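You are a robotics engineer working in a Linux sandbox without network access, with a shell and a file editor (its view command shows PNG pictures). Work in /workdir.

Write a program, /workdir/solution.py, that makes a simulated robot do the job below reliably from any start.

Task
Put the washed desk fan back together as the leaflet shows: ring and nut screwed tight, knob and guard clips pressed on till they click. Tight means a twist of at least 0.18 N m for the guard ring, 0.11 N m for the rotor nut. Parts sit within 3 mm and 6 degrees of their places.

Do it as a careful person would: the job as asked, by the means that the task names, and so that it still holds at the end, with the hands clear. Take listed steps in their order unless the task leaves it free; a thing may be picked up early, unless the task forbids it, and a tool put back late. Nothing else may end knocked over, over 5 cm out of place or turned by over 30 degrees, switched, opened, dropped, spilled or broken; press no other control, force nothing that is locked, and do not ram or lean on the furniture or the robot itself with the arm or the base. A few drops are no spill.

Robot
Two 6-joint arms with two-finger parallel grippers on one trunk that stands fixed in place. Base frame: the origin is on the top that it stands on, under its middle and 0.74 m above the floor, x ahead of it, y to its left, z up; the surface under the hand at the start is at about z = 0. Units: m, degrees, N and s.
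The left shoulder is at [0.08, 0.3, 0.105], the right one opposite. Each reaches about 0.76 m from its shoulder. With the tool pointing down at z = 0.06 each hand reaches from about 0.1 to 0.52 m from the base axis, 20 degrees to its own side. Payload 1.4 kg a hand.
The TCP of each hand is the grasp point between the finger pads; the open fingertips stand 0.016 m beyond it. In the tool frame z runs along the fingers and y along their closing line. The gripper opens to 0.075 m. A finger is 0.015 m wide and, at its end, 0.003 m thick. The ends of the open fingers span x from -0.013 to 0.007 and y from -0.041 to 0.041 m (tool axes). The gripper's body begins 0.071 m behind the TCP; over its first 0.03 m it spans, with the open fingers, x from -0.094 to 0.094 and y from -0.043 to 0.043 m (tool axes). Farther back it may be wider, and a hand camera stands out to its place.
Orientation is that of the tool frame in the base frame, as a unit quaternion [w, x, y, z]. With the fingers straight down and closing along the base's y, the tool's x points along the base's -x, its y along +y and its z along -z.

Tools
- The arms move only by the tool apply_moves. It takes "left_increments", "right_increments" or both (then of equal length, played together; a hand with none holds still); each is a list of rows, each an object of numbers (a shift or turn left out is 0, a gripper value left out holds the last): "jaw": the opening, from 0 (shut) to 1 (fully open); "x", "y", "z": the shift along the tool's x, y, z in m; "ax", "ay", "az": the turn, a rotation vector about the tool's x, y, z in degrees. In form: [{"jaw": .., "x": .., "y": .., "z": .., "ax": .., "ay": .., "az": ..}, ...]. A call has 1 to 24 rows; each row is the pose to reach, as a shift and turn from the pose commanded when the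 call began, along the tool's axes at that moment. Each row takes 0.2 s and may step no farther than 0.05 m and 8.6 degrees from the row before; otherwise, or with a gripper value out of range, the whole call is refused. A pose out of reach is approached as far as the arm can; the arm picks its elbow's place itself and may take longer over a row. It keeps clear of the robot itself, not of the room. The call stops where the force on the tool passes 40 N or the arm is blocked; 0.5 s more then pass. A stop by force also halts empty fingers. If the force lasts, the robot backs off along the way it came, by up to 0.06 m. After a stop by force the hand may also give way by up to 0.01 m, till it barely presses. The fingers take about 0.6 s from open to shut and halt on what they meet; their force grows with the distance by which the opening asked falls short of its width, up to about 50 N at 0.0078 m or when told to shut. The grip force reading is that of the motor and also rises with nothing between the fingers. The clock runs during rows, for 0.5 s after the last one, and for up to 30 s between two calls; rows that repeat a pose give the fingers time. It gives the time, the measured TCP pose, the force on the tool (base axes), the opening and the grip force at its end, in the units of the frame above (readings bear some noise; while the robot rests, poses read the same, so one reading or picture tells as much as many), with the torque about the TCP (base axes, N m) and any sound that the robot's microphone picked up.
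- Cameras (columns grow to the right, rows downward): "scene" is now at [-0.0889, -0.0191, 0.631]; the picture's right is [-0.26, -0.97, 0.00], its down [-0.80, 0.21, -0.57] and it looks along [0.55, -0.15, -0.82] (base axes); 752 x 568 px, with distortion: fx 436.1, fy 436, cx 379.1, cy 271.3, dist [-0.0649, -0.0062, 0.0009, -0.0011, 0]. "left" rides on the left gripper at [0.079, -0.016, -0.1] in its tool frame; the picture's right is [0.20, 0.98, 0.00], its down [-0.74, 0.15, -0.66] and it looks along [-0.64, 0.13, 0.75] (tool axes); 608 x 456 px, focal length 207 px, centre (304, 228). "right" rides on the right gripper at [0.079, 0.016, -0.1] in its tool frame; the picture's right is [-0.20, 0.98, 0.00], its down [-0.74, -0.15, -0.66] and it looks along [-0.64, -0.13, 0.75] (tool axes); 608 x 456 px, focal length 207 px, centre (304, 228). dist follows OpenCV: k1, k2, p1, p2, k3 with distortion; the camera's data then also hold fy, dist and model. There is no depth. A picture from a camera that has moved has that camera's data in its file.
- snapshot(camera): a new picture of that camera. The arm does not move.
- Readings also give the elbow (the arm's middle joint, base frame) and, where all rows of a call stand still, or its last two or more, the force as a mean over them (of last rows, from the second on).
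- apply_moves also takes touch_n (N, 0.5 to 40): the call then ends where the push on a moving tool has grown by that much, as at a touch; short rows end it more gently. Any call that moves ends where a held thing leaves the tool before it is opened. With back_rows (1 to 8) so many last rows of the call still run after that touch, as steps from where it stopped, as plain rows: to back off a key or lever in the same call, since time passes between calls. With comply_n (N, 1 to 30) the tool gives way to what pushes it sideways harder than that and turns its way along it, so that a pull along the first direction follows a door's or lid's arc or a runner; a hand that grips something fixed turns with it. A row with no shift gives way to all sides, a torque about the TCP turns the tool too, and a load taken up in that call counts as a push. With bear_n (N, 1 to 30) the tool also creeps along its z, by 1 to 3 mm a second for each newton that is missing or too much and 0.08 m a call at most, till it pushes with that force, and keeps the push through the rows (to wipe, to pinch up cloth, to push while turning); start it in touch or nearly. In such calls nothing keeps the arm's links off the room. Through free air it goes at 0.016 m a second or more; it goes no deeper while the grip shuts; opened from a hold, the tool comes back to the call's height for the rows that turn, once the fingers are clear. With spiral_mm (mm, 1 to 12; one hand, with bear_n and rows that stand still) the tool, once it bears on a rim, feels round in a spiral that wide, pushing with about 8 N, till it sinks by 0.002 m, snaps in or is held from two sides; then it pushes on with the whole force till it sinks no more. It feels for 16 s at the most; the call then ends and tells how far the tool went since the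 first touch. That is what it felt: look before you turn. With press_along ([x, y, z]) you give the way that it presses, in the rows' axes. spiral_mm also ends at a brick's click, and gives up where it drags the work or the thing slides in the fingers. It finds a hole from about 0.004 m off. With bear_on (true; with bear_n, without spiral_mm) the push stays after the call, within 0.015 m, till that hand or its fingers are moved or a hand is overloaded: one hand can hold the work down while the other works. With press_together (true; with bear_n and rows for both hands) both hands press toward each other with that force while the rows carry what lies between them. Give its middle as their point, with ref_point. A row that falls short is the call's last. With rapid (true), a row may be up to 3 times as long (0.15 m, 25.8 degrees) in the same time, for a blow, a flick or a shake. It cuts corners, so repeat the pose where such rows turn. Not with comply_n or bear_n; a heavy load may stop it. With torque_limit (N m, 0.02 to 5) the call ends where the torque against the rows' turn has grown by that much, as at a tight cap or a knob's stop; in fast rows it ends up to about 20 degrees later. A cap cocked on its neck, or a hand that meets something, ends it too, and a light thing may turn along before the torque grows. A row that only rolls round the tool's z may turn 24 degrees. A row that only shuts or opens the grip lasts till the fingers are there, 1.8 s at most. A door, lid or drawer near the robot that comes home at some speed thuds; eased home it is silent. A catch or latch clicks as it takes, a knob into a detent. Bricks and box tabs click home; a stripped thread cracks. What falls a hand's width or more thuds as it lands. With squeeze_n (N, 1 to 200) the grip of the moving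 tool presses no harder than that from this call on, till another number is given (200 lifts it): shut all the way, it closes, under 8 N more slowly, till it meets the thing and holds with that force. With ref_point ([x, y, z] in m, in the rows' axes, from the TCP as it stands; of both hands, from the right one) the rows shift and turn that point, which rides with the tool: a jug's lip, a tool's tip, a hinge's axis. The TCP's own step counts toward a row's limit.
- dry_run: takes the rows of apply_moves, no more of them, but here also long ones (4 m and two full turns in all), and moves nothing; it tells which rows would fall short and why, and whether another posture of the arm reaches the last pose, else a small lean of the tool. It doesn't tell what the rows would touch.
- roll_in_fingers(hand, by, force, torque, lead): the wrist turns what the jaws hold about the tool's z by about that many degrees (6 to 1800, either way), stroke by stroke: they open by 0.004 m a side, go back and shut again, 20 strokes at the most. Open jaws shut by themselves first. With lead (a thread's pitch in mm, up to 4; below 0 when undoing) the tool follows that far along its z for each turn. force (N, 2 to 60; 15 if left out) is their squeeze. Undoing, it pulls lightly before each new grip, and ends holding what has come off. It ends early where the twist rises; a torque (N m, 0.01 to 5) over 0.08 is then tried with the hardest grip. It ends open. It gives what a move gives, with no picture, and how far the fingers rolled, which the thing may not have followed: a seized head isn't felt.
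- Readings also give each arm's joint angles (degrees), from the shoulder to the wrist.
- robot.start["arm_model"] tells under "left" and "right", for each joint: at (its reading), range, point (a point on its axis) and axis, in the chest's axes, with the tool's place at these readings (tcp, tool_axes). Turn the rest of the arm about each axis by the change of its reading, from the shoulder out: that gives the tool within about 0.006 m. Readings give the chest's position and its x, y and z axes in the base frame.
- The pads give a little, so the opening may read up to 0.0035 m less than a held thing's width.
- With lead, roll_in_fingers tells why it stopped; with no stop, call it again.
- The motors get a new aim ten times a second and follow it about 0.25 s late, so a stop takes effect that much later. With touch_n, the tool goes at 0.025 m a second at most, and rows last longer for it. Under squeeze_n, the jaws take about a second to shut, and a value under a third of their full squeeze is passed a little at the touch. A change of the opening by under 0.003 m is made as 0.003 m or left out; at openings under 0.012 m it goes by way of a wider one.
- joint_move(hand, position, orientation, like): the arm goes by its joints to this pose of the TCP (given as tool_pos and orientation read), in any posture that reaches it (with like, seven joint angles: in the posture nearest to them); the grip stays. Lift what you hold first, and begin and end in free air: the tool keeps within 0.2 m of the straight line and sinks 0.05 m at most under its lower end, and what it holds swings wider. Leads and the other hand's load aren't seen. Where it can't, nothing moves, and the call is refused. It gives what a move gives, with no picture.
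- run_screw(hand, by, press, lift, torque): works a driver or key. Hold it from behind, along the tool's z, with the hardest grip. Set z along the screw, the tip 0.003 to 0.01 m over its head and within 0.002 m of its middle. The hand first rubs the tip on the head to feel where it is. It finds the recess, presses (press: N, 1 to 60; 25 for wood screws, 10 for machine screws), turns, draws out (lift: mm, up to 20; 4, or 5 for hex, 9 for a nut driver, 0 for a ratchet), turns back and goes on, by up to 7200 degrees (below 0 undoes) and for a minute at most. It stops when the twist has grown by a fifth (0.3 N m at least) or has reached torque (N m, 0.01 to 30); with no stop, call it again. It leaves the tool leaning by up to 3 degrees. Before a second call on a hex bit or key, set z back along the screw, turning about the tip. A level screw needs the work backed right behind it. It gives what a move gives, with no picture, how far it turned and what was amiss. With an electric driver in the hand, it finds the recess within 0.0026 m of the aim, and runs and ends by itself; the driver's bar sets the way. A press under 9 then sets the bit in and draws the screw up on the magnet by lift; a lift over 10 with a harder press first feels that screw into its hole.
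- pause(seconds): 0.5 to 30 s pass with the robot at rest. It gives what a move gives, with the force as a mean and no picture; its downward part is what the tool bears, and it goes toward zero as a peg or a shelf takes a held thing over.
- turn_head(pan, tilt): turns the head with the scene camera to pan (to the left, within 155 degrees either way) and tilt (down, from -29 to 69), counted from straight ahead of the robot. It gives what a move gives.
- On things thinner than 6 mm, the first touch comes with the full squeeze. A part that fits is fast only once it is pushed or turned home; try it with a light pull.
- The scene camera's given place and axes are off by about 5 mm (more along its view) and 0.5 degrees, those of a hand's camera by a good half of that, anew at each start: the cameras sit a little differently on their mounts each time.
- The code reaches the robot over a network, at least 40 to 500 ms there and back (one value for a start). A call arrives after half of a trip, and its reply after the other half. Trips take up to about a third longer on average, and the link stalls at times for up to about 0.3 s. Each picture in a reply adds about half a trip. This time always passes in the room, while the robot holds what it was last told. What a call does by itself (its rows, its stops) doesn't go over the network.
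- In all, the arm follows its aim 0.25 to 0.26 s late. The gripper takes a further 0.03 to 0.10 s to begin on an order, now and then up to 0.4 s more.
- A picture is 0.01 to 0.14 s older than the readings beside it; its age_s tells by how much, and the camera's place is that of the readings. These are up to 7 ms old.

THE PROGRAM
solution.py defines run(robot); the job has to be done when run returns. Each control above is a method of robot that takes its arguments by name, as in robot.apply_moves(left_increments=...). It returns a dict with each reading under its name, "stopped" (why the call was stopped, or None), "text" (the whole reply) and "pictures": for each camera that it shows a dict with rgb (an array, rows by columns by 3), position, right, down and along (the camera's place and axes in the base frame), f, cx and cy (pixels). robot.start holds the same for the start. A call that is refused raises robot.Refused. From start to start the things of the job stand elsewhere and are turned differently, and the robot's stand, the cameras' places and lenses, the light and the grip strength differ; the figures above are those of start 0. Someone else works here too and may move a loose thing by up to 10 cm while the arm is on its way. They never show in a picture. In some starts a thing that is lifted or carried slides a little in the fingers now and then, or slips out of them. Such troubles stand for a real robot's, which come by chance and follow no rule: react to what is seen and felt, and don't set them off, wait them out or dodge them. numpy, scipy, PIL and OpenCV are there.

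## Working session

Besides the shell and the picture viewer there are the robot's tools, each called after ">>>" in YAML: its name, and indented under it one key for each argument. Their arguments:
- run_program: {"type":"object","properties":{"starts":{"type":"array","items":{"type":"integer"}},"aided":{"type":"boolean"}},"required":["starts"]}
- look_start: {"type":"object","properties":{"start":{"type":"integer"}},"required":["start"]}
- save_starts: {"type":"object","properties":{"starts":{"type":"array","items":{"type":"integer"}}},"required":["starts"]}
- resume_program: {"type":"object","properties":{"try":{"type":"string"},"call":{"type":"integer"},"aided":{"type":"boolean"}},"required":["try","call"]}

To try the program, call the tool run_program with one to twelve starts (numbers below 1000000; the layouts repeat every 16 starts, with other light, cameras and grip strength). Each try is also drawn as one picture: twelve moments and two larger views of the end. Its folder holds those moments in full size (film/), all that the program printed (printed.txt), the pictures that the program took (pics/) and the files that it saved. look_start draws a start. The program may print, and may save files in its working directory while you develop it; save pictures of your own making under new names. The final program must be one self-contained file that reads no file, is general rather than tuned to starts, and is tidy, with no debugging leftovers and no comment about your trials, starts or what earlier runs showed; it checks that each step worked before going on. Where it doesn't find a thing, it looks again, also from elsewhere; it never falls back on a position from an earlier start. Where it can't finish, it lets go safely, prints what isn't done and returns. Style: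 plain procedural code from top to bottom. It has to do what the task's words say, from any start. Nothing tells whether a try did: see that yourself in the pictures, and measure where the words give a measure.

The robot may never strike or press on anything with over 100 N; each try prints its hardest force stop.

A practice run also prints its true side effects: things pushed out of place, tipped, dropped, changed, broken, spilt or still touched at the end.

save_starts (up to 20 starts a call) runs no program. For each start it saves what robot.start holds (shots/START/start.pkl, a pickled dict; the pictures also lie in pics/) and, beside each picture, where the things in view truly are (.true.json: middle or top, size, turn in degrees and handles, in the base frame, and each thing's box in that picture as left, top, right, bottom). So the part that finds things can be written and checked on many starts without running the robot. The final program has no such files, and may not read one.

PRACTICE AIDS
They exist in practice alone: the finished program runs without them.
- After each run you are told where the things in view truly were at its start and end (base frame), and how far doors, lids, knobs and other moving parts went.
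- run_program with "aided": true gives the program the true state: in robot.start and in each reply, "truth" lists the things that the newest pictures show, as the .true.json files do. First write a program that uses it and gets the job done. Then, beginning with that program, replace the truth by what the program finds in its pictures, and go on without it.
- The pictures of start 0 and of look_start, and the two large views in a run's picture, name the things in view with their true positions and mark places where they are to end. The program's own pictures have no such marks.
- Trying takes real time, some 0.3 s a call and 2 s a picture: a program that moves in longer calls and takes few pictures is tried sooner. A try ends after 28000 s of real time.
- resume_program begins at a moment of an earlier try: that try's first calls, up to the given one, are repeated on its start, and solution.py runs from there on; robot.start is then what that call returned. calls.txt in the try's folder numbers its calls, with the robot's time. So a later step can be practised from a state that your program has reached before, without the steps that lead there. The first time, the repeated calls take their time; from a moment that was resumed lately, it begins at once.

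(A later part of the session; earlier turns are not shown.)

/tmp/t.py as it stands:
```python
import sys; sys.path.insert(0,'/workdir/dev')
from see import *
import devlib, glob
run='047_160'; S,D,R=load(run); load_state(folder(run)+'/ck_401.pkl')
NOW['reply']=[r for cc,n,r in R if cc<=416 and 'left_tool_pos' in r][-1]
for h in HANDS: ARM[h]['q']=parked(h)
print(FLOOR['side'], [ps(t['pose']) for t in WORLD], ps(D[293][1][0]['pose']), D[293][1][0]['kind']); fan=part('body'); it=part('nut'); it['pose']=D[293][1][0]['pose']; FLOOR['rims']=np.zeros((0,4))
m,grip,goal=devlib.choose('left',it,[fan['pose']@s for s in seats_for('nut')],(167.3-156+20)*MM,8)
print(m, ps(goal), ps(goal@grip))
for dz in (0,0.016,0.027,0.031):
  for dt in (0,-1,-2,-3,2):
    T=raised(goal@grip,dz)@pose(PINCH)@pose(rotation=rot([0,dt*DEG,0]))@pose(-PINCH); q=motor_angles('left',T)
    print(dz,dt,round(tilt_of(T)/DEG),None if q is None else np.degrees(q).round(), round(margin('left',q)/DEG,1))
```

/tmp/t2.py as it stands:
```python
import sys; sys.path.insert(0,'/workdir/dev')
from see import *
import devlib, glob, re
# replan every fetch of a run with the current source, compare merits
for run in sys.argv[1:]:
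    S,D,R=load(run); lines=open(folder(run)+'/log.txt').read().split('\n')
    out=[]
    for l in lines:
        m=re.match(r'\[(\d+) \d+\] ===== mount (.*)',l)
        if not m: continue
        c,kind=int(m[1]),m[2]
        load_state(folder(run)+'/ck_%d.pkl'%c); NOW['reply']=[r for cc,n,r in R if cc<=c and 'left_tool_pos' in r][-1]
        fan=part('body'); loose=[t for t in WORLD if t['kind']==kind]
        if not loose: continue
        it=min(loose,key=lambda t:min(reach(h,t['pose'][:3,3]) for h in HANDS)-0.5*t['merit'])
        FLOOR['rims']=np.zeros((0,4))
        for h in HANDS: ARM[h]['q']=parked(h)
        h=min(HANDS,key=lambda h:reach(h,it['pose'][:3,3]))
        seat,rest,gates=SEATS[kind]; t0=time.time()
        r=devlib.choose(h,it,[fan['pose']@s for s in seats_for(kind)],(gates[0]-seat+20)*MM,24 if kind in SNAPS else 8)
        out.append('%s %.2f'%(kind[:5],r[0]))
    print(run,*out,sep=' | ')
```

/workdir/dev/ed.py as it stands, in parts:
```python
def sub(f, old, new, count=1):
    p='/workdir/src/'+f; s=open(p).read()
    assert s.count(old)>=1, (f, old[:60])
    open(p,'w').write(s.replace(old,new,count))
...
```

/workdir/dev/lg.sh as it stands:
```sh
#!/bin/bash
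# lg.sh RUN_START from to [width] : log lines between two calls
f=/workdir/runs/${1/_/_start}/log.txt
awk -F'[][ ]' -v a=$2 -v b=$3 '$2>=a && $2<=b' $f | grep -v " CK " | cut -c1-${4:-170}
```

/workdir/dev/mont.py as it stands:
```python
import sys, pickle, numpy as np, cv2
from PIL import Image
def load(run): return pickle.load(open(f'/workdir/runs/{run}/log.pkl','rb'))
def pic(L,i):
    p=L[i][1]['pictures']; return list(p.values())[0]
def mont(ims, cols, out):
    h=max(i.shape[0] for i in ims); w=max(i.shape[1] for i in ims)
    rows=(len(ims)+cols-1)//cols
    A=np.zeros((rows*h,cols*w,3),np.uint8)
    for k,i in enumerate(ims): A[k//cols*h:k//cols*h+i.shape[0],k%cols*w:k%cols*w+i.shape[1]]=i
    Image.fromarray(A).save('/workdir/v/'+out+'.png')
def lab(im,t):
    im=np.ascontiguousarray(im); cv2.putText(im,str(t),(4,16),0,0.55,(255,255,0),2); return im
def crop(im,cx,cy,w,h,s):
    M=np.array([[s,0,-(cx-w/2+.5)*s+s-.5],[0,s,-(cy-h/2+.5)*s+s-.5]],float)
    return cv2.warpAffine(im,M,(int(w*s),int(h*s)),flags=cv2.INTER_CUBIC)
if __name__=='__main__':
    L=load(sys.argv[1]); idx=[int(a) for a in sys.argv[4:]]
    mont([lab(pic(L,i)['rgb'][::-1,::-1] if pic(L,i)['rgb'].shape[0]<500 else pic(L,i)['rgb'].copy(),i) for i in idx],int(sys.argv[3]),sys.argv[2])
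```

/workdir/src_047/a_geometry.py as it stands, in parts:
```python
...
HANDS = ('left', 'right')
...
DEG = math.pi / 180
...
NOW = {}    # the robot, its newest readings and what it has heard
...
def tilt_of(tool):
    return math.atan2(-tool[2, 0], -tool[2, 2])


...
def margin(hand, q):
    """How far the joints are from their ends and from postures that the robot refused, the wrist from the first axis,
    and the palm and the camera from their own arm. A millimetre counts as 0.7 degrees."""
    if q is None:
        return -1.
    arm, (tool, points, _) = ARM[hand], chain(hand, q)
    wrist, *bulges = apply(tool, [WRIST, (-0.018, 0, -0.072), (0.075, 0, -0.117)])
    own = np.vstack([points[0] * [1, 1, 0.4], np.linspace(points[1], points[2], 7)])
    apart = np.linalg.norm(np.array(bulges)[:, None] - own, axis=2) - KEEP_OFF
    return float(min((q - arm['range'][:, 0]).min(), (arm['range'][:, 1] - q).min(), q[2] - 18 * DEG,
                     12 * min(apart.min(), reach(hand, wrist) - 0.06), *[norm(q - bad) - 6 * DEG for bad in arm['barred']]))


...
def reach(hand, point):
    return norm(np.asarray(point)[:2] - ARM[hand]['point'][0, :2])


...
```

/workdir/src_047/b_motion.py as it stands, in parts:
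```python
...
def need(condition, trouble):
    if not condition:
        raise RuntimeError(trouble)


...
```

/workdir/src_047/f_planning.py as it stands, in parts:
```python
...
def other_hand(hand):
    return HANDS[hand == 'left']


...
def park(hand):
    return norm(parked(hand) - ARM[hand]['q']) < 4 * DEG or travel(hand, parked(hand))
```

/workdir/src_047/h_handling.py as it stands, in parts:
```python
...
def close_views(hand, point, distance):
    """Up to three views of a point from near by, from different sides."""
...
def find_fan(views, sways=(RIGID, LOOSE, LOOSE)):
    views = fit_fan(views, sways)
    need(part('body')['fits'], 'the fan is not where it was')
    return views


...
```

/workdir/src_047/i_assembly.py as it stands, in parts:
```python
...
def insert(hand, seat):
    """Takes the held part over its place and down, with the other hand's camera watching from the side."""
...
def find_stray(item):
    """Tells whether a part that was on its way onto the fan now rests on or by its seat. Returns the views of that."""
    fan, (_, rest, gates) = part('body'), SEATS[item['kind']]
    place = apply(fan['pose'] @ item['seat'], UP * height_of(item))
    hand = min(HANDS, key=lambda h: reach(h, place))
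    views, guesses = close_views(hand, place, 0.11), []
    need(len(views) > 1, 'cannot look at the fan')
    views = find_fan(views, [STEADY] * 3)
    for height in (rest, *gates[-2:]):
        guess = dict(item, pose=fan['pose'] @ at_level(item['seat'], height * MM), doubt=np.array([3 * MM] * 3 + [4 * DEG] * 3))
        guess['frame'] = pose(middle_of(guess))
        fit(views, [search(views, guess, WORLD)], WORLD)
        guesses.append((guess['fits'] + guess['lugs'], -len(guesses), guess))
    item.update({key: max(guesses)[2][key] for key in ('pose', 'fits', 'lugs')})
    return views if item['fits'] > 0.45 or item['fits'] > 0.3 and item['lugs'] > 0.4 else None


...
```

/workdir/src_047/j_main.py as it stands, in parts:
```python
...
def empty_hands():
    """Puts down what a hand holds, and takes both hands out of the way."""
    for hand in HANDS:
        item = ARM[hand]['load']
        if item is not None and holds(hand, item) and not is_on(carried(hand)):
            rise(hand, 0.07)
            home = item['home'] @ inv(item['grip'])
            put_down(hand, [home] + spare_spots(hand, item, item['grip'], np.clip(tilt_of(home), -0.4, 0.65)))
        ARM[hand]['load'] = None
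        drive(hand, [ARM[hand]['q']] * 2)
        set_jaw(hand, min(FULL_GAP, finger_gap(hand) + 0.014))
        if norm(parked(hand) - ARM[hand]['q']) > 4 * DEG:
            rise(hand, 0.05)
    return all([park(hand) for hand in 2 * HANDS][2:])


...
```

```bash
cd /workdir && cat > /tmp/e1.py <<'EOF'
import sys; sys.path.insert(0,'/workdir/dev')
from ed import sub, between
sub('a_geometry.py', """    return float(min((q - arm['range'][:, 0]).min(), (arm['range'][:, 1] - q).min(), q[2] - 18 * DEG,
""", """    stretch = min(q[2] - 18 * DEG, 0.55 * (q[2] - 14 * DEG) ** 2)
    return float(min((q - arm['range'][:, 0]).min(), (arm['range'][:, 1] - q).min(), stretch,
""")
sub('a_geometry.py', """    \"\"\"How far the joints are from their ends and from postures that the robot refused, the wrist from the first axis,
    and the palm and the camera from their own arm. A millimetre counts as 0.7 degrees.\"\"\"""",
"""    \"\"\"How far the joints are from their ends and from postures that the robot refused, the arm from its full stretch,
    the wrist from the first axis, and the palm and the camera from their own arm. A millimetre counts as 0.5 to 0.7 degrees.\"\"\"""")
sub('i_assembly.py', """    hand = min(HANDS, key=lambda h: reach(h, place))
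    views, guesses = close_views(hand, place, 0.11), []
    need(len(views) > 1, 'cannot look at the fan')
    views = find_fan(views, [STEADY] * 3)
""", """    views, guesses = [], []
    for hand in sorted(HANDS, key=lambda h: abs(reach(h, place) - 0.35)):
        if len(views) < 2 and park(other_hand(hand)):
            views += close_views(hand, place, 0.11)
    need(len(views) > 1, 'cannot look at the fan')
    views = find_fan(views, [STEADY] * len(views))
""")
sub('j_main.py', """np.clip(tilt_of(home), -0.4, 0.65)))
""", """np.clip(tilt_of(home), -0.4, 0.65)))
            NOW['stray'] = None
""")
EOF
python /tmp/e1.py; python /tmp/t.py 2>&1 | sed -n 2,3p; OMP_NUM_THREADS=1 python /tmp/t2.py 045_156 045_158 045_167 045_170 047_160; for s in 172 173 175 161 162; do echo $s; grep -E "TROUBLE|>>|REFUSED|no travel|hand_across|turn_over|take failed" runs/047_start$s/log.txt | grep -v "heard" | cut -c1-150; done
```

```text
0.7378394387399393 (256.9 -192.8 156.6 | -0.1 0.4 -96.5) (254.5 -186.9 176.2 | 36.2 14.5 -67.6) INV
0 0 40 [68. 31. 60. 49. 90.  3.] 19.9
045_156 | knob 0.96 | rear  0.88 | ring 0.92 | rotor 0.94 | nut 0.92 | front 0.92
045_158 | knob 0.97 | rear  0.95 | ring 0.99 | rotor 0.81 | nut 0.99 | front 0.80 | clip 0.56 | clip 0.50 | clip 0.72 | clip 0.54
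045_167 | knob 0.98 | rear  0.95 | ring 0.99 | rotor 0.79 | nut 0.99 | front 0.77 | clip 0.70 | clip 0.77 | clip 0.63 | clip -1.00
045_170 | knob 0.99 | rear  0.77 | ring 0.88 | rotor 0.94 | nut 0.77 | front 0.91 | clip 0.68 | clip 0.37 | clip 0.74 | clip 0.45
047_160 | knob 0.45 | rear  0.76 | ring 1.00 | rotor 0.96 | nut 0.74
172
[579 1121] TROUBLE the clip has been moved
[579 1121] take failed f0.92 gap 26.6 d384
[753 1436] hand_across right (315.0 -462.6 7.3 | 0.2 0.3 -2.6)
173
[543 1123] hand_across right (211.1 -314.0 3.2 | -2.4 -1.9 3.1)
[574 1192] no travel left (36.2 95.2 281.8 | 67.8 15.2 -74.2)
[699 1425] hand_across right (333.7 -222.5 7.2 | 0.4 -0.6 20.1)
[702 1433] TROUBLE the clip has been moved
[702 1433] take failed f0.95 gap 25.9 d382
[729 1487] hand_across right (263.5 -270.9 7.2 | -2.8 0.1 20.9)
175
[557 1246] TROUBLE the clip has been moved
[557 1246] take failed f0.89 gap 26.5 d320
[708 1574] hand_across right (317.6 -530.1 5.6 | -1.0 0.2 7.0)
161
[809 1424] hand_across right (267.4 -568.6 7.4 | -1.9 -1.2 -2.2)
162
[189 366] no travel right (118.6 -282.4 238.3 | -21.9 56.9 24.0)
```

```bash
cd /workdir && dev/lg.sh 047_172 570 610 190 | grep -v "  load\|line_up\|press\|dip"; dev/lg.sh 047_175 548 590 190 | grep -v "  load\|line_up\|press\|dip"; dev/lg.sh 047_160 81 110 150 | grep -v "  load\|line_up\|press\|dip"; for s in 172 173 175 161 162; do grep "=====" runs/047_start$s/log.txt | awk '{printf "%s %s %s| ", $1, $2, substr($5,1,5)} END {print ""}'; tail -1 runs/047_start$s/log.txt; done
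```

```text
[576 1110]   rim at 15
[576 1110] examine left clip (227.6 330.4 8.5 | 2.2 0.1 -4.9) f0.92 T(232 330 5 | tilt 0 yaw 83) d382
[576 1110] choose left clip merit 0.56 tilt 27 aside -45 6 pinch [ 2.16 -1.25 12.17]
[579 1121] TROUBLE the clip has been moved
[579 1121] take failed f0.92 gap 26.6 d384
[601 1158] fan (268.7 -30.0 1.1 | -0.0 0.1 175.8) f0.81 l0.77 d388
[601 1158] found body 0.63 (269 -30) clip 0.91 (308 -414) clip 0.91 (317 -465) clip 0.90 (308 288) clip 0.79 (233 300) back 0.56 {'left': np.float64(0.58), 'right': np.float64(0.66)}
[607 1173]   rim at 16
[607 1173] examine left clip (228.0 295.8 9.0 | -0.4 -0.9 -7.3) f0.93 T(232 296 5 | tilt 0 yaw 53) d398
[607 1173] choose left clip merit 0.55 tilt 29 aside -46 7 pinch [ 1.91 -1.61 12.08]
[554 1235] examine left clip (267.2 245.8 6.7 | 1.3 -0.6 -5.7) f0.89 T(269 245 5 | tilt 0 yaw -86) d318
[554 1235] choose left clip merit 0.73 tilt 43 aside -52 24 pinch [-0.    0.   12.48]
[557 1246] TROUBLE the clip has been moved
[557 1246] take failed f0.89 gap 26.5 d320
[579 1290] fan (251.4 -47.0 0.3 | 0.1 0.0 5.5) f0.81 l0.85 d324
[579 1290] found body 0.72 (251 -47) clip 0.87 (239 129) clip 0.86 (269 177) clip 0.85 (227 -465) clip 0.76 (320 -528) back 0.55 {'left': np.float64(0.61), 'right': np.float64(0.67)}
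[585 1304]   rim at 9
[585 1304] examine right clip (229.8 -464.4 6.1 | -2.9 -1.3 5.7) f0.81 T(229 -466 5 | tilt 0 yaw -118) d334
[585 1304] choose right clip merit 0.71 tilt 38 aside 41 1 pinch [-0.   -0.   12.38]
[81 162] examine right body (259.2 -193.2 -0.5 | -0.1 -0.0 66.6) f0.79 T(259 -193 0 | tilt 0 yaw 67) d5
[81 162] ===== mount knob
[88 182]   rim at 17
[88 182] examine left knob (159.1 233.6 1.8 | 0.0 0.7 -13.1) f0.94 T(160 234 0 | tilt 0 yaw -177) d15
[88 182] choose left knob merit 0.31 tilt 13 aside 40 94 pinch [-0.03 -0.01 13.12]
[89 188] choose right knob merit 0.21 tilt 45 aside 68 -45 pinch [-2.38  0.85 14.46]
[89 188] hand_across left (159.1 233.6 1.8 | 0.0 0.7 -13.1)
[89 188] choose left knob merit 0.34 tilt 13 aside 40 -3 pinch [-0.03 -0.01 13.12]
[89 188] choose left knob merit 0.91 tilt 16 aside -3 5 pinch [ 0.   -0.   10.92]
[95 200] take left knob f0.97 gap 24.6 grip err [-0.26  0.    0.13] d16
[97 203] put_down left 1 (227.0 39.0 5.0 | -0.0 -0.0 -80.0)
[110 230] examine left knob (227.7 38.4 6.2 | -0.6 0.5 -6.8) f1.00 T(228 39 5 | tilt 0 yaw 116) d27
[110 230] choose left knob merit 0.91 tilt 16 aside 0 5 pinch [-0.   -0.   10.92]
[58 101] body| [84 157] knob| [142 249] rear| [211 356] ring| [254 427] ring| [322 573] rotor| [365 640] nut| [408 710] nut| [530 1027] front| [569 1092] clip| [649 1237] clip| [701 1335] clip| [744 1411] clip| [786 1517] | 
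[786 1517] CK () cpu 199
[56 103] body| [82 163] knob| [122 233] rear| [172 315] ring| [218 388] ring| [283 540] rotor| [331 620] nut| [365 679] nut| [491 1009] front| [533 1089] clip| [599 1236] clip| [639 1314] clip| [690 1398] clip| [783 1596] | 
[783 1596] CK () cpu 168
[58 117] body| [82 176] knob| [137 274] rear| [184 363] ring| [225 447] ring| [283 600] rotor| [324 677] nut| [368 760] nut| [508 1141] front| [547 1215] clip| [617 1367] clip| [658 1451] clip| [698 1542] clip| [738 1659] | 
[738 1659] CK () cpu 183
[56 94] body| [80 146] knob| [276 372] rear| [332 460] ring| [372 523] ring| [445 677] rotor| [483 737] nut| [522 800] nut| [640 1107] front| [673 1163] clip| [715 1237] clip| [758 1326] clip| [800 1397] clip| [840 1502] | 
[840 1502] CK () cpu 233
[56 107] body| [80 163] knob| [122 239] rear| [170 323] ring| [210 400] ring| [278 563] rotor| [314 628] nut| [348 700] nut| [471 1039] front| [507 1109] clip| [548 1196] clip| [589 1275] clip| [645 1374] clip| [691 1460] | 
[691 1460] CK () cpu 139
```

```bash
cd /workdir && dev/lg.sh 047_161 80 276 175 | head -70
```

```text
[80 146] examine right body (267.9 -23.8 1.7 | 0.3 0.3 177.8) f0.82 T(270 -24 0 | tilt 0 yaw 178) d5
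[80 146] ===== mount knob
[87 164]   rim at 48
[87 164] examine left knob (262.4 342.3 6.0 | 0.2 -0.2 -1.4) f0.89 T(264 343 5 | tilt 0 yaw -144) d15
[87 164] choose left knob merit 0.94 tilt 12 aside 17 1 pinch [ 0.   -0.   10.62]
[95 176] take left knob f0.96 gap 24.5 grip err [-0.99 -0.    0.53] d16
[97 178]   load knob f0.96 dgrip [ 0.1 -0.2  0.   0.1  0.5 -0. ] d17
[101 196] watch right True dist 307
[101 196] line_up (112.7 -0.6 32.0 | -0.0 0.0 80.0)
[103 196]   load knob f0.86 dgrip [-0.2  0.   0.3  0.   0.1 -0. ] rel (114.1 -2.5 47.3 | 0.1 -0.2 79.7) w0.74 fan f0.63 l0.48 ERR 0.9 -0.3 0.3 tilt 0 d22
[110 203]   load knob f0.72 dgrip [ 2.9 -0.8 -3.7  0.9  9.4 -0.4] rel (114.6 -2.1 39.4 | -8.9 -3.9 79.3) w0.60 fan f0.68 l0.46 ERR 3.0 -1.5 3.3 tilt 0 d32
[116 209]   load knob f0.72 dgrip [ 0.6 -0.2 -0.5  0.   1.6 -0.3] rel (113.0 -1.9 35.8 | -1.1 -0.6 78.5) w0.67 fan f0.67 l0.50 ERR 2.9 -3.4 2.8 tilt 9 d42
[119 212]   load knob f0.78 dgrip [-0.  -0.1  0.1  0.  -0.1 -0. ] rel (112.2 0.6 38.2 | -0.3 -0.5 78.3) w0.68 fan f0.65 l0.47 ERR 2.2 -3.0 3.2 tilt 10 d47
[120 214]   dip 11.2 True [-1.6, 3.1, 5.1]
[122 214]   load knob f0.74 dgrip [ 0.8 -0.5 -1.   0.1  0.5 -0.5] rel (113.1 0.1 36.8 | -1.0 -1.0 78.9) w0.57 fan f0.69 l0.55 ERR 3.0 -4.4 3.8 tilt 10 d57
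[123 217]   press 3 8 True [-0.1, -2.7, 9.4] z 53.3
[125 217]   load knob f0.73 dgrip [ 0.1 -0.1 -0.1  0.1  0.1 -0.4] rel (113.4 0.1 36.8 | -1.0 -1.2 79.3) w0.58 fan f0.69 l0.55 ERR 3.4 -4.4 3.8 tilt 10 d67
[126 220] line_up (113.1 -1.9 32.0 | -0.0 0.0 80.0)
[128 220]   load knob f0.79 dgrip [-1.1  0.8  1.3  0.1 -1.2  0.7] rel (112.2 1.7 38.7 | 0.7 -0.6 78.5) w0.73 fan f0.67 l0.50 ERR 2.2 -3.0 2.7 tilt 10 d74
[131 222]   load knob f0.76 dgrip [ 0.2 -0.1 -0.2  0.1  0.2 -0. ] rel (113.0 -1.3 38.3 | -0.2 -0.7 78.1) w0.70 fan f0.67 l0.53 ERR 3.0 -2.9 3.2 tilt 9 d79
[132 225]   dip 11.4 True [-0.8, 3.8, 3.4]
[134 225]   load knob f0.74 dgrip [-0.   0.  -0.1  0.   0.3 -0. ] rel (113.0 -1.2 35.7 | -0.9 -1.1 78.0) w0.70 fan f0.67 l0.53 ERR 2.9 -2.7 2.7 tilt 9 d89
[135 228]   press 3 8 True [-0.7, 1.6, 8.0] z 52.8
[137 228]   load knob f0.70 dgrip [-0.   0.   0.1  0.   0.3 -0. ] rel (113.0 -1.1 35.6 | -1.2 -1.2 78.1) w0.70 fan f0.67 l0.54 ERR 2.9 -2.6 2.6 tilt 9 d99
[138 231] line_up (112.2 1.0 32.0 | -0.0 0.0 80.0)
[140 231]   load knob f0.69 dgrip [ 0.6 -0.1 -0.7 -0.2  0.9  0.5] rel (113.4 -1.2 36.7 | -1.9 -1.1 77.7) w0.52 fan f0.67 l0.55 ERR 3.3 -3.6 2.7 tilt 9 d109
[146 236]   load knob f0.72 dgrip [-1.3  0.7  1.6 -0.5 -3.5  0. ] rel (110.3 2.8 35.9 | 2.3 1.0 77.2) w0.74 fan f0.69 l0.55 ERR 1.6 -3.2 1.9 tilt 10 d119
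[152 242]   load knob f0.77 dgrip [ 0.6 -0.4 -0.7  0.7  2.5 -0.2] rel (112.8 1.0 37.5 | 0.2 -1.0 78.5) w0.73 fan f0.68 l0.54 ERR 2.7 -2.6 2.5 tilt 10 d126
[155 245]   load knob f0.78 dgrip [ 0.3 -0.5 -0.3  1.2  1.  -0.3] rel (112.4 2.7 38.1 | -0.0 -2.0 78.0) w0.73 fan f0.69 l0.57 ERR 2.2 -2.9 3.1 tilt 10 d136
[156 248]   dip 11.0 True [-1.4, 3.5, 3.9]
[158 248]   load knob f0.73 dgrip [-0.4  0.4  0.5  0.1 -0.5  0.2] rel (112.2 3.2 35.9 | -0.1 -1.9 77.7) w0.56 fan f0.69 l0.52 ERR 2.1 -2.4 1.9 tilt 10 d146
[159 251] line_up (111.2 -1.1 32.0 | -0.0 0.0 80.0)
[161 251]   load knob f0.76 dgrip [ 0.5 -0.2 -0.9 -1.1  0.4  0.6] rel (112.8 2.1 37.3 | -0.7 -0.8 77.6) w0.66 fan f0.69 l0.55 ERR 2.9 -3.5 3.3 tilt 10 d156
[167 257]   load knob f0.76 dgrip [-0.2  0.1  0.4 -0.4 -0.7  0. ] rel (110.7 0.0 36.6 | -0.7 0.6 77.6) w0.77 fan f0.69 l0.54 ERR 2.8 -3.4 2.6 tilt 10 d166
[168 261]   dip 9.7 True [0.0, 3.1, 4.7]
[170 261]   load knob f0.69 dgrip [ 0.9 -0.1 -0.8 -1.3  2.4  0.1] rel (111.1 -0.9 36.4 | -3.8 0.9 78.1) w0.45 fan f0.69 l0.54 ERR 3.3 -4.0 3.4 tilt 9 d176
[171 263]   press 3 8 True [-0.5, -2.4, 8.3] z 53.2
[173 263]   load knob f0.69 dgrip [-0.1  0.1  0.1  0.  -0.4 -0. ] rel (110.9 -0.7 36.3 | -3.5 1.0 78.1) w0.43 fan f0.69 l0.53 ERR 3.1 -3.8 3.3 tilt 9 d186
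[174 266] line_up (114.2 -0.1 32.0 | -0.0 0.0 80.0)
[176 266]   load knob f0.76 dgrip [ 0.1  0.  -0.2  0.  -0.4 -0. ] rel (111.3 -0.8 37.4 | -2.5 1.3 77.9) w0.75 fan f0.70 l0.55 ERR 3.6 -4.0 3.3 tilt 9 d191
[182 272]   load knob f0.72 dgrip [-0.2  0.   0.3 -0.  -0.   0. ] rel (113.2 0.4 37.2 | 0.4 1.7 78.5) w0.56 fan f0.69 l0.54 ERR 3.5 -3.3 3.2 tilt 12 d201
[183 275]   dip 10.3 True [-0.7, 3.1, 5.1]
[185 275]   load knob f0.70 dgrip [-0.5  0.   0.4  0.  -1.  -0.2] rel (113.0 1.0 36.1 | 1.0 1.9 78.6) w0.62 fan f0.70 l0.55 ERR 3.4 -2.8 2.1 tilt 12 d211
[186 278]   press 3 8 True [0.3, -2.2, 8.0] z 53.0
[188 278]   load knob f0.67 dgrip [ 0.2  0.  -0.2 -0.   0.2  0. ] rel (113.0 0.8 36.2 | 0.7 1.9 78.6) w0.62 fan f0.70 l0.54 ERR 3.3 -2.9 2.2 tilt 12 d221
[189 281] line_up (113.5 -3.0 32.0 | -0.0 0.0 80.0)
[191 281]   load knob f0.73 dgrip [ 0.1 -0.1 -0.2  0.7  0.5 -0.2] rel (113.4 1.1 38.1 | 1.1 1.2 78.4) w0.70 fan f0.70 l0.57 ERR 2.6 -3.7 3.1 tilt 12 d231
[197 287]   load knob f0.66 dgrip [-0.   0.   0.1 -0.   0.  -0. ] rel (113.8 -2.1 37.3 | 0.5 1.1 78.2) w0.66 fan f0.70 l0.56 ERR 3.0 -3.9 2.3 tilt 12 d241
[198 290]   dip 10.4 True [-2.1, 3.2, 3.7]
[200 290]   load knob f0.73 dgrip [ 0.3 -0.1 -0.3 -0.3  0.2  0.4] rel (114.1 -2.2 36.0 | -0.2 1.4 78.2) w0.54 fan f0.70 l0.56 ERR 3.3 -3.9 3.0 tilt 11 d251
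[201 293] line_up (111.8 2.1 32.0 | -0.0 0.0 80.0)
[203 293]   load knob f0.71 dgrip [-0.1 -0.   0.   0.   0.  -0. ] rel (113.6 -2.3 36.9 | 0.0 1.8 78.3) w0.57 fan f0.69 l0.55 ERR 3.8 -4.0 2.9 tilt 11 d261
[209 299]   load knob f0.67 dgrip [-0.1  0.1  0.2 -0.   0.4  0. ] rel (110.5 4.1 37.3 | 0.7 2.4 77.7) w0.50 fan f0.69 l0.55 ERR 3.0 -3.6 2.3 tilt 13 d271
[215 305]   load knob f0.73 dgrip [-2.5  0.8  2.7 -1.  -8.  -0.1] rel (110.9 5.7 35.7 | 7.7 5.4 78.7) w0.71 fan f0.71 l0.61 ERR 1.8 -2.1 1.6 tilt 12 d281
[221 311]   load knob f0.70 dgrip [ 2.2  0.4 -2.6  0.2  6.7 -0.6] rel (112.7 0.2 39.0 | -6.1 0.8 78.8) w0.45 fan f0.64 l0.47 ERR 1.9 -3.6 2.9 tilt 5 d291
[227 317]   load knob f0.73 dgrip [-0.9 -0.4  1.2  0.9 -1.3  0.3] rel (112.1 4.5 37.2 | 1.4 2.5 78.0) w0.75 fan f0.70 l0.52 ERR 1.6 -2.4 2.2 tilt 11 d301
[232 325]   dip 10.4 True [0.1, 1.8, 6.2]
[234 325]   load knob f0.72 dgrip [-0.  -0.1  0.   0.  -0.9 -0. ] rel (111.8 3.4 35.7 | 0.8 2.9 77.3) w0.61 fan f0.72 l0.54 ERR 2.4 -2.4 1.7 tilt 10 d311
[235 328] line_up (109.8 -1.4 32.0 | -0.0 0.0 80.0)
[237 328]   load knob f0.80 dgrip [-1.9  0.4  1.8  0.1 -7.6  0.4] rel (110.1 7.1 35.3 | 9.0 5.7 76.7) w0.59 fan f0.71 l0.54 ERR 1.1 -1.8 1.2 tilt 11 d321
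[242 333]   load knob f0.76 dgrip [-0.1 -0.   0.2  0.   0.1 -0. ] rel (110.5 -0.2 38.0 | 1.1 0.6 76.4) w0.52 fan f0.67 l0.47 ERR 1.5 -1.0 2.0 tilt 2 d331
[243 337]   dip 10.7 True [-1.2, 3.2, 3.4]
[245 337]   load knob f0.81 dgrip [-0.1  0.   0.1  0.  -0.  -0. ] rel (110.7 -0.8 33.8 | -0.1 0.2 76.5) w0.58 fan f0.67 l0.51 ERR 1.7 -1.4 1.8 tilt 1 d341
[246 340] line_up (115.5 0.3 32.0 | -0.0 0.0 80.0)
[248 340]   load knob f0.76 dgrip [ 0.   0.  -0.1  0.   0.  -0. ] rel (110.1 0.8 36.4 | 1.1 0.7 76.4) w0.54 fan f0.66 l0.46 ERR 2.2 -0.9 1.4 tilt 2 d351
[254 346]   load knob f0.74 dgrip [ 0.2 -0.1 -0.2  0.  -0.  -0. ] rel (114.3 0.3 36.7 | 1.2 -0.9 77.1) w0.45 fan f0.65 l0.48 ERR 1.2 -1.7 1.7 tilt 1 d361
[260 352]   load knob f0.76 dgrip [-0.  -0.1 -0.1  0.7 -1.   0.6] rel (114.8 0.5 37.0 | 2.3 -1.2 77.3) w0.60 fan f0.63 l0.42 ERR 1.6 -1.6 2.0 tilt 1 d371
[261 356]   dip 9.7 True [-0.2, 3.2, 2.7]
[263 356]   load knob f0.79 dgrip [-0.1  0.   0.2 -0.   0.5  0. ] rel (114.5 0.0 33.1 | 0.6 -1.7 77.4) w0.59 fan f0.63 l0.42 ERR 1.3 -1.8 2.1 tilt 0 d381
[264 358]   press 3 8 True [0.2, -1.4, 3.8] z 44.0
```

```bash
cd /workdir && sed -n 20,60p dev/see.py; cat dev/t_meas.py
```

```text
def folder(run): return glob.glob(f'/workdir/runs/{run}*')[0] if '_' not in run else '/workdir/runs/'+run.replace('_','_start')
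def load(run):
    a,h,S,D,R=pickle.load(open(folder(run)+'/shots.pkl','rb')); [x.setdefault('barred',[]) for x in a.values()]; ARM.update(a); STAND.update(h)
    F=sorted(glob.glob(folder(run)+'/pics/*.png'),key=lambda f:int(os.path.basename(f).split('_')[0]))
    n=[c for c,name,_ in R if name=='snapshot']; FILES[run]=dict(zip(n,F[len(F)-len(n):])); return S,D,R
FILES={}
def with_rgb(run,v):
    return dict(v,rgb=np.array(Image.open(FILES[run][v['i']]).convert('RGB')))
if __name__=='__main__':
    run=sys.argv[1]; S,D,R=load(run); size=int(sys.argv[3]); ims=[]
    for a in sys.argv[4:]:
        if a[0] in 'drw':
            vs,t,o=D[int(a[1:])]
            for v in vs: ims.append(mont.lab(overlay(with_rgb(run,v),t,o,size,marks=a[0]!='r',zoom=a[0]!='w'),f"{a} #{v['i']} {v['name']} %.2f"%t[0].get('fits',0)))
        else:
            k,*c=a.split(','); v=with_rgb(run,S[int(k)]); im=v['rgb'] if v['name']=='scene' else v['rgb'][::-1,::-1]
            if c: im=mont.crop(np.ascontiguousarray(im),int(c[0]),int(c[1]),int(c[2]),int(c[2]),size/int(c[2]))
            else: im=cv2.resize(im,(size,size*3//4),interpolation=cv2.INTER_AREA)
            ims.append(mont.lab(im,k))
    mont.mont(ims,int(sys.argv[2]),'a')
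# replays the measure sequences of logged aided runs with the present code, against the truth:  t_meas.py kinds RUN[:takecall]...
import sys,re,os; sys.path.insert(0,'/workdir/dev')
import devlib
from devlib import *
import see, mont
def sequences(run):
    f=see.folder(run); ck=None; out=[]; cur=None
    for l in open(f+'/log.txt'):
        if not l.startswith('['): continue
        c=int(l[1:l.index(' ')])
        if ' CK ' in l: ck=c; cur=None
        m=re.search(r'\] take (left|right) (.*?) f.* d(\d+)',l)
        if m: cur=dict(run=run,ck=ck,hand=m[1],kind=m[2],call=c,d=int(m[3]),loads=[]); out.append(cur)
        m=re.search(r'load .*? f([\d.]+) dgrip \[(.*?)\].* d(\d+)',l)
        if m and cur:
            e=re.search(r'rel \((.*?) \| (.*?)\) w([\d.]+) .*ERR (\S+) (\S+) (\S+) tilt (\S+)',l); truth=None
            if e:
                p=np.array(e[1].split(),float); a=np.radians(np.array(e[2].split(),float)); h=SHAPES[cur['kind']]['posts'][:,3].max()*500
                err=np.array([e[4],e[5],e[6]],float); truth=(p+h*np.array([a[1],-a[0],1])-err,err,float(e[7]),float(e[3]))
            cur['loads'].append((c,int(m[3]),truth))
        if 'TROUBLE' in l and 'fan is not' not in l: cur=None
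    return [s for s in out if len(s['loads'])>1]
def set_arms(v):
    NOW['reply']={'clock':0}
    for h,(q,s,g) in v['arms'].items(): ARM[h].update(q=q,slack=s); NOW['reply'][h+'_finger_gap']=g
def replay(s,S,D,R,draw=None):
    load_state(see.folder(s['run'])+'/ck_%d.pkl'%s['ck']); hand=s['hand']; fan=part('body'); NOW['stray']=None
    ims=[]; res=[]
    p=D[s['d']][1][0]['pose']
    item=min((t for t in WORLD if t['kind']==s['kind']),key=lambda t:norm(t['pose'][:2,3]-p[:2,3])); item['pose']=p
    for c,n,r in R:
        if s['call']-8<=c<=s['call'] and hand+'_tool_pos' in r: take_readings(r)
    item['grip']=inv(tool_now(hand))@p
    if not GRIPS[s['kind']][0]:
        axis=item['grip'][:3,2]; item['grip'][:3,:3]=rot(np.cross(axis,axis*[1,0,1]))@item['grip'][:3,:3]; item['grip'][1,3]-=apply(item['grip'],UP*height_of(item)/2)[1]
    ARM[hand]['load']=item; fan['pose']=upright(fan['pose'][:3,3]*[1,1,0],yaw_of(fan['pose']))
    for n,(c,d,truth) in enumerate(s['loads']):
        views=[see.with_rgb(s['run'],S[i]) for i in ((c-1,c) if c-1 in S else (c,))]; set_arms(views[0])
        it=iter(views); devlib.look=lambda name: next(it)
        try:
            if len(views)==1: devlib.see_load(hand,views[0]); r=None
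            else: r=devlib.measure(hand,[hand,'x'])
        except RuntimeError as e: res.append((c,'lost: %s'%e)); continue
        if r is not None and truth is not None:
            res.append((c,apply(r,UP*height_of(item)/2)*1e3-truth[0],lean_of(item['pose'])/DEG-truth[2],item['fits'],item['last'],fan['fits'],fan['lugs'],truth))
        if draw is not None:
            ims+=[mont.lab(see.overlay(v,[item,fan] if r is not None else [item],[],draw,zoom=not os.environ.get('WIDE')),'%d %.2f'%(c,item['fits'])) for v in devlib.LAST[0]]
    return res,ims
devlib.LAST=[None]; _fits=[]
devlib.hook('fit',after=lambda vs,views,things,*a,**k:_fits.append((vs,things)))
def _after(r,hand,*a,**k):
    item=ARM[hand]['load']; devlib.LAST[0]=next(vs for vs,t in _fits[::-1] if t[0]['pose'] is item['pose']); _fits.clear()
devlib.hook('note_grip',after=_after)
if __name__=='__main__':
    kinds=sys.argv[1].split(','); draw=int(os.environ.get('DRAW',0)) or None; allims=[]
    for run in sys.argv[2:]:
        run,*only=run.split(':'); S,D,R=see.load(run)
        for s in sequences(run):
            if s['kind'].split()[0] not in kinds or only and str(s['call']) not in only: continue
            t0=time.time(); res,ims=replay(s,S,D,R,draw); allims+=ims[:int(os.environ.get('N',12))]
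            ok=[r for r in res if len(r)>2]
            if not ok: print(run,s['call'],res); continue
            E=np.array([r[1] for r in ok]); O=np.array([r[7][1] for r in ok]); n=np.linalg.norm(E,axis=1)
            print('%s %4d %-5s n%2d lost %d | err mean %4.1f %4.1f %4.1f max %.1f sd %.1f tilt %2.0f (old max %.1f sd %.1f) | f %.2f w %.2f/%.2f (old %.2f) fan %.2f l %.2f | %.1fs'%(run,s['call'],s['kind'][:5],len(ok),len(res)-len(ok),*E.mean(0),n.max(),norm(E.std(0)),max(abs(r[2]) for r in ok),np.linalg.norm(O,axis=1).max(),norm(O.std(0)),min(r[3] for r in ok),min(r[4] for r in ok),np.median([r[4] for r in ok]),np.median([r[7][3] for r in ok]),min(r[5] for r in ok),min(r[6] for r in ok),(time.time()-t0)/len(res)),flush=True)
            if os.environ.get('V'):
                for r in res: print('   ',r[0],*([r[1].round(1),'tilt %.0f f %.2f w %.2f fan %.2f l %.2f'%r[2:7]] if len(r)>2 else r[1:]))
    if draw: mont.mont(allims,int(os.environ.get('COLS',8)),'a')
```

```bash
cd /workdir && python dev/see.py 047_161 4 320 d22 d27 d28 d29 d30 d32 r27
```

```text
(no output)
```

View /workdir/v/a.png

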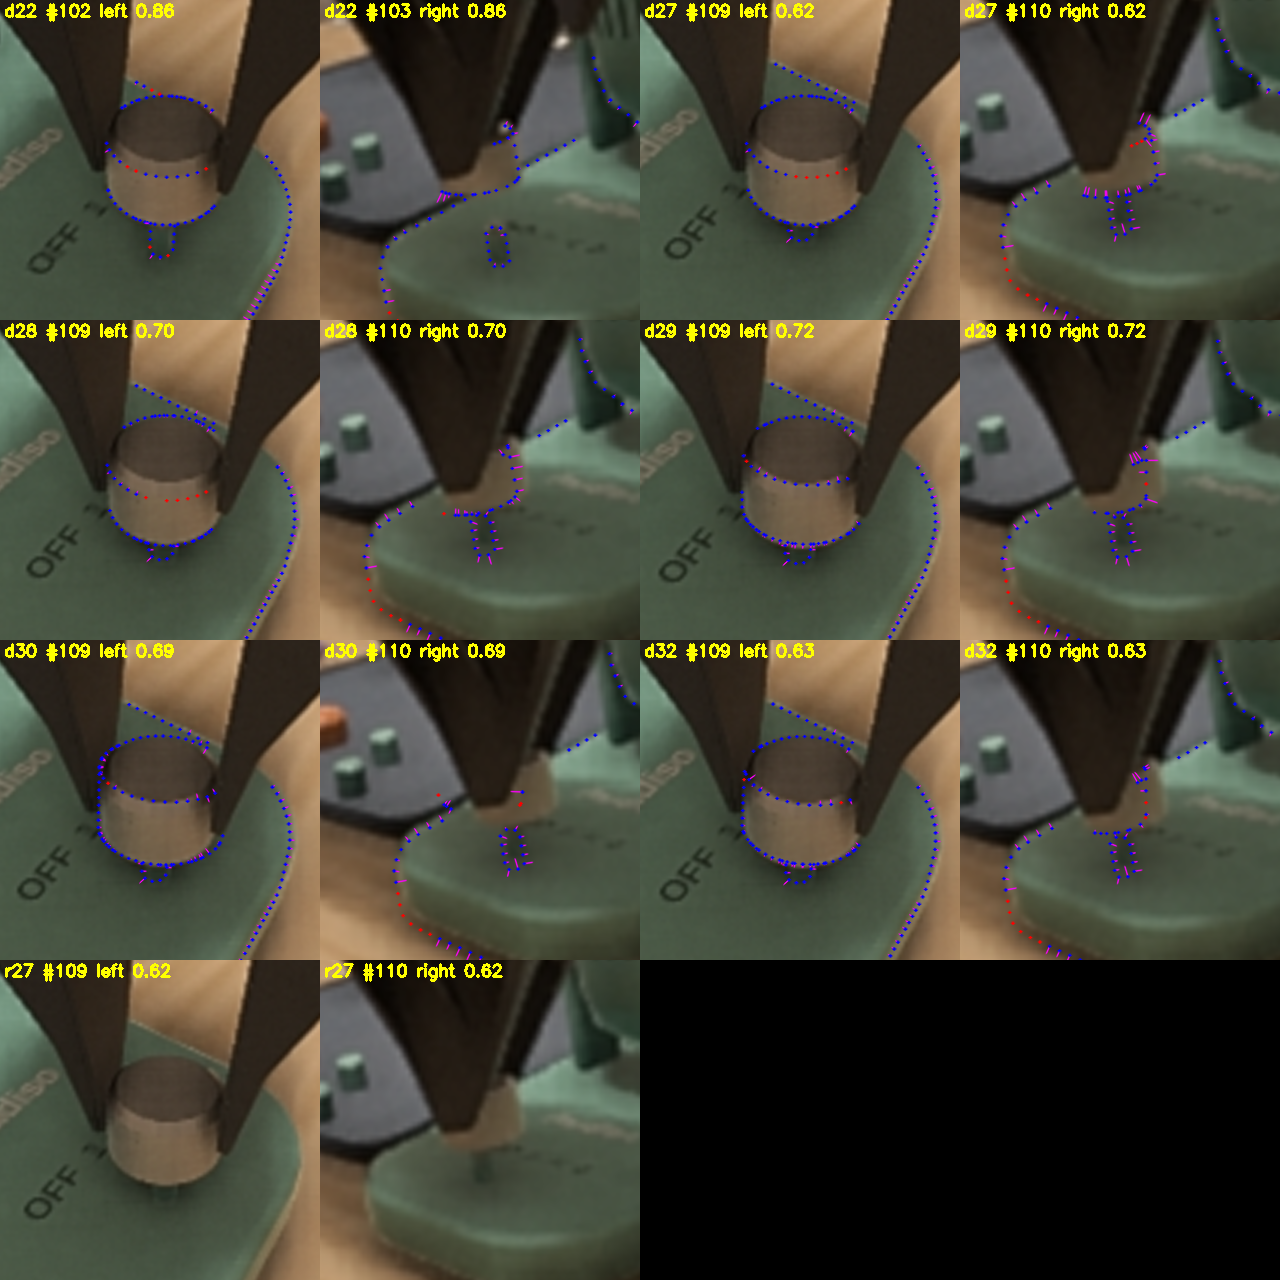

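```bash
cd /workdir && sed -n 60,151p src/d_shapes.py; python dev/see.py 047_161 4 320 r16 d16 r17 d17 r6 d6 >/dev/null
```

```text
    profile = np.linspace(inner, outer, count) * MM
    points = np.c_[profile[:, 0], np.zeros(count), profile[:, 1]]
    one = np.stack([points, np.tile((points[-1] - points[0]) / norm(points[-1] - points[0]), (count, 1))], 1)
    return np.vstack([one @ rot(UP * (k + 0.5) * math.pi / 16).T for k in range(32)])


def shape(solids, edges, posts, wires=(), folds=0):
    """Posts: x, y, radius and top of what to keep clear of. Folds: in how many turns it looks the same; 0 for any."""
    return dict(solids=solids, edges=np.vstack(edges), posts=np.array(posts, float) * MM,
                wires=np.vstack([np.zeros((0, 2, 3)), *wires]), folds=folds)


def plain(form, within=0.):
    """The shape as a mere obstacle, but for what lies within this distance of its axis."""
    solids = [s if norm(s['centre'][:2]) < within else dict(s, colour=None) for s in form['solids']]
    return dict(form, solids=solids, edges=form['edges'][:None if within else 0], wires=form['wires'][:0])


def joined(form, part, place):
    """A shape with another one added at this place."""
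    moved = lambda rows: np.concatenate([apply(place, rows[:, :1]), rows[:, 1:] @ place[:3, :3].T], 1)
    tops = apply(place, part['posts'][:, [0, 1, 3]])
    return dict(solids=form['solids'] + [solid(s['colour'], apply(place, s['points'])) for s in part['solids']],
                edges=np.vstack([form['edges'], moved(part['edges'])]), wires=np.vstack([form['wires'], moved(part['wires'])]),
                posts=np.vstack([form['posts'], np.c_[tops[:, :2], part['posts'][:, 2], tops[:, 2]]]), folds=1)


def base_outline(inset):
    return np.vstack([circle(r - inset, (x, s * y), 48) for s in (1, -1) for x, y, r in ((104.3, 20, 33.5), (-33.7, 34, 36.6))])


def blade(yaw):
    face = np.array([(16, -6.6, 4.7), (34, -18.4, 4.4), (46, -22.7, 4.5), (59.3, -19.4, 4.7), (72.7, -3, 4), (71.2, 18, 10.4),
                    (62, 39, 18), (50, 43.2, 18), (40.7, 40.5, 19.4), (32, 30, 19.3), (16, 4.4, 18.2)]) * MM
    return solid('green', np.vstack([face, face - UP * 1.5 * MM]) @ rot(UP * yaw).T)


def rim(z0, z1):
    return [slab(None, corners(85.3, 89.6, 17, k * math.pi / 8), z0 + 0.5, z1 - 0.5) for k in range(16)]


KNOB_PIN = np.array([112.5, 0.])
LUGS = [math.pi / 4 + k * math.pi / 2 for k in range(4)]
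PINS = [101 * np.array([math.cos(a), math.sin(a)]) for a in LUGS]
SHAPES = {
    'body': shape(
        [solid('green', np.vstack([at_height(base_outline(i), z) for i, z in ((0, 4), (0, 16), (1.2, 18.8), (4, 20))])),
         lathe('green', [(23, 37), (33.6, 49), (36, 59), (36, 105)]),
         *[slab(None, corners(-13, 13, 5) + (0, y), 20, 82) for y in (-45, 45)],
         *[slab(None, corners(-12, 12, 12) + (0, y), 57, 82) for y in (-46, 46)],
         slab('cream', corners(-15, 15, 15), 105, 108.7), lathe('cream', [(13, 108.7), (13, 119.3), (12, 121)]),
         lathe('steel', [(6.3, 121), (6.3, 126.2)]), lathe('steel', [(3.9, 126.2), (3.9, 166.6), (2.7, 168)]),
         lathe('steel', [(3, 20), (3, 30), (1.6, 31.3)], KNOB_PIN)],
        [edge(circle(36), 105), edge(square(15), 108.7), edge(circle(6.3), 126.2)],
        [(-34, 34, 38, 20), (-34, -34, 38, 20), (20, 0, 68, 20), (60, 0, 61, 20), (104, 20, 35, 20), (104, -20, 35, 20),
         (0, 0, 37, 105), (0, 46, 17, 82), (0, -46, 17, 82), (0, 0, 21, 109), (0, 0, 13, 121), (0, 0, 6, 168),
         (*KNOB_PIN, 3, 31)], folds=1),
    'knob': shape([lathe('cream', [(13.1, 0), (13.1, 14.1), (10.5, 16)])], [edge(circle(13.1), 14.1), *washer(13.1, 3.2)],
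                  [(0, 0, 13, 16)]),
    'rear guard': shape(
        [part for a, pin in zip(LUGS, PINS) for part in
         (slab('cream', corners(89, 109, 7.8, a), 43, 48), lathe('cream', [(3, 48), (3, 60.6), (1.6, 62)], pin),
          slab(None, corners(15.7, 27.5, 27.5, a - math.pi / 4), 0.3, 3.7))] + rim(42, 48),
        [edge(square(28, 16), 4), edge(square(15.2), 4, -1), edge(square(15.2), 0, -1, -1),
         edge(circle(91), 48), edge(circle(84.5), 48, -1), edge(circle(91), 42, 1, -1), edge(circle(84.5), 42, -1, -1)],
        [(0, 0, 85, 4), *[(*p, 12, 15) for p in circle(70, count=24)], *[(*p, 5, 48) for p in circle(86.5, count=48)],
         *[(*pin, 9, 48) for pin in PINS], *[(*pin, 3, 62) for pin in PINS]],
        [spokes((42, 5.9), (77, 13.7), 6), spokes((81, 16), (84.4, 35), 4), hoop(81, 12.5)], folds=4),
    'ring': shape([lathe('orange', [(21.7, 0), (21.7, 12)])], [edge(circle(21.8), 12), edge(circle(13.1), 12, -1)],
                  [(0, 0, 22, 12)]),
    'rotor': shape([lathe('green', [(18, 0), (18, 30)]), *[blade(k * math.pi / 2) for k in range(4)]],
                   [edge(circle(18), 30), edge(circle(4.1), 30, -1)], [(0, 0, 76, 21), (0, 0, 18, 30)], folds=4),
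    'nut': shape([lathe('orange', [(14, 0), (14, 14), (12.1, 17), (7.7, 19), (3, 20)])], washer(14, 4.2), [(0, 0, 14, 20)]),
    'front guard': shape(
        [lathe('green', [(22, 33), (22, 46), (20.3, 48)]), *[lathe(None, [(8.6, 0), (8.6, 4)], pin) for pin in PINS]]
        + rim(0, 6),
        [edge(circle(22), 46), edge(circle(91), 6), edge(circle(84.5), 6, -1), edge(circle(91), 0, 1, -1),
         *[edge(circle(r, pin), 4, side) for pin in PINS for r, side in ((8.7, 1), (3.2, -1))]],
        [(0, 0, 91, 7), (0, 0, 82, 25), (0, 0, 55, 30), (0, 0, 40, 33), (0, 0, 22, 48), *[(*pin, 9, 4) for pin in PINS]],
        [spokes((32, 31.3), (77, 23.9), 7), spokes((87.5, 11), (82.8, 18), 2), hoop(80, 23.8)], folds=4),
    'clip': shape([lathe('green', [(7.1, 0), (7.1, 13.5), (5, 15)])], [edge(circle(7.1), 13.5), *washer(7.1, 3.2)],
                  [(0, 0, 7.5, 15)]),
}
DOME = lathe(None, [(84, 0), (84, 10), (78.5, 22), (30, 30)])    # fills the front guard, whose wires blur what lies behind


def gripper_solids(opening):
    """The fingers and the palm in the tool frame, a little oversize, for what they hide."""
    inner = [(-7, -1, 17.5), (7.5, -1, 17.5), (-46, -1, -26), (-70, -1, -60), (10.5, -1, -68)]
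    outer = [(-7, 4.5, 17.5), (7.5, 4.5, 17.5), (-46, 16, -26), (-70, 22, -68), (10.5, 22, -68)]
    finger = np.array(inner + outer) * MM + [0, opening / 2, 0]
    return [solid(None, finger), solid(None, finger * [1, -1, 1]), slab(None, corners(-100, 11, 52), -105, -57)]
```

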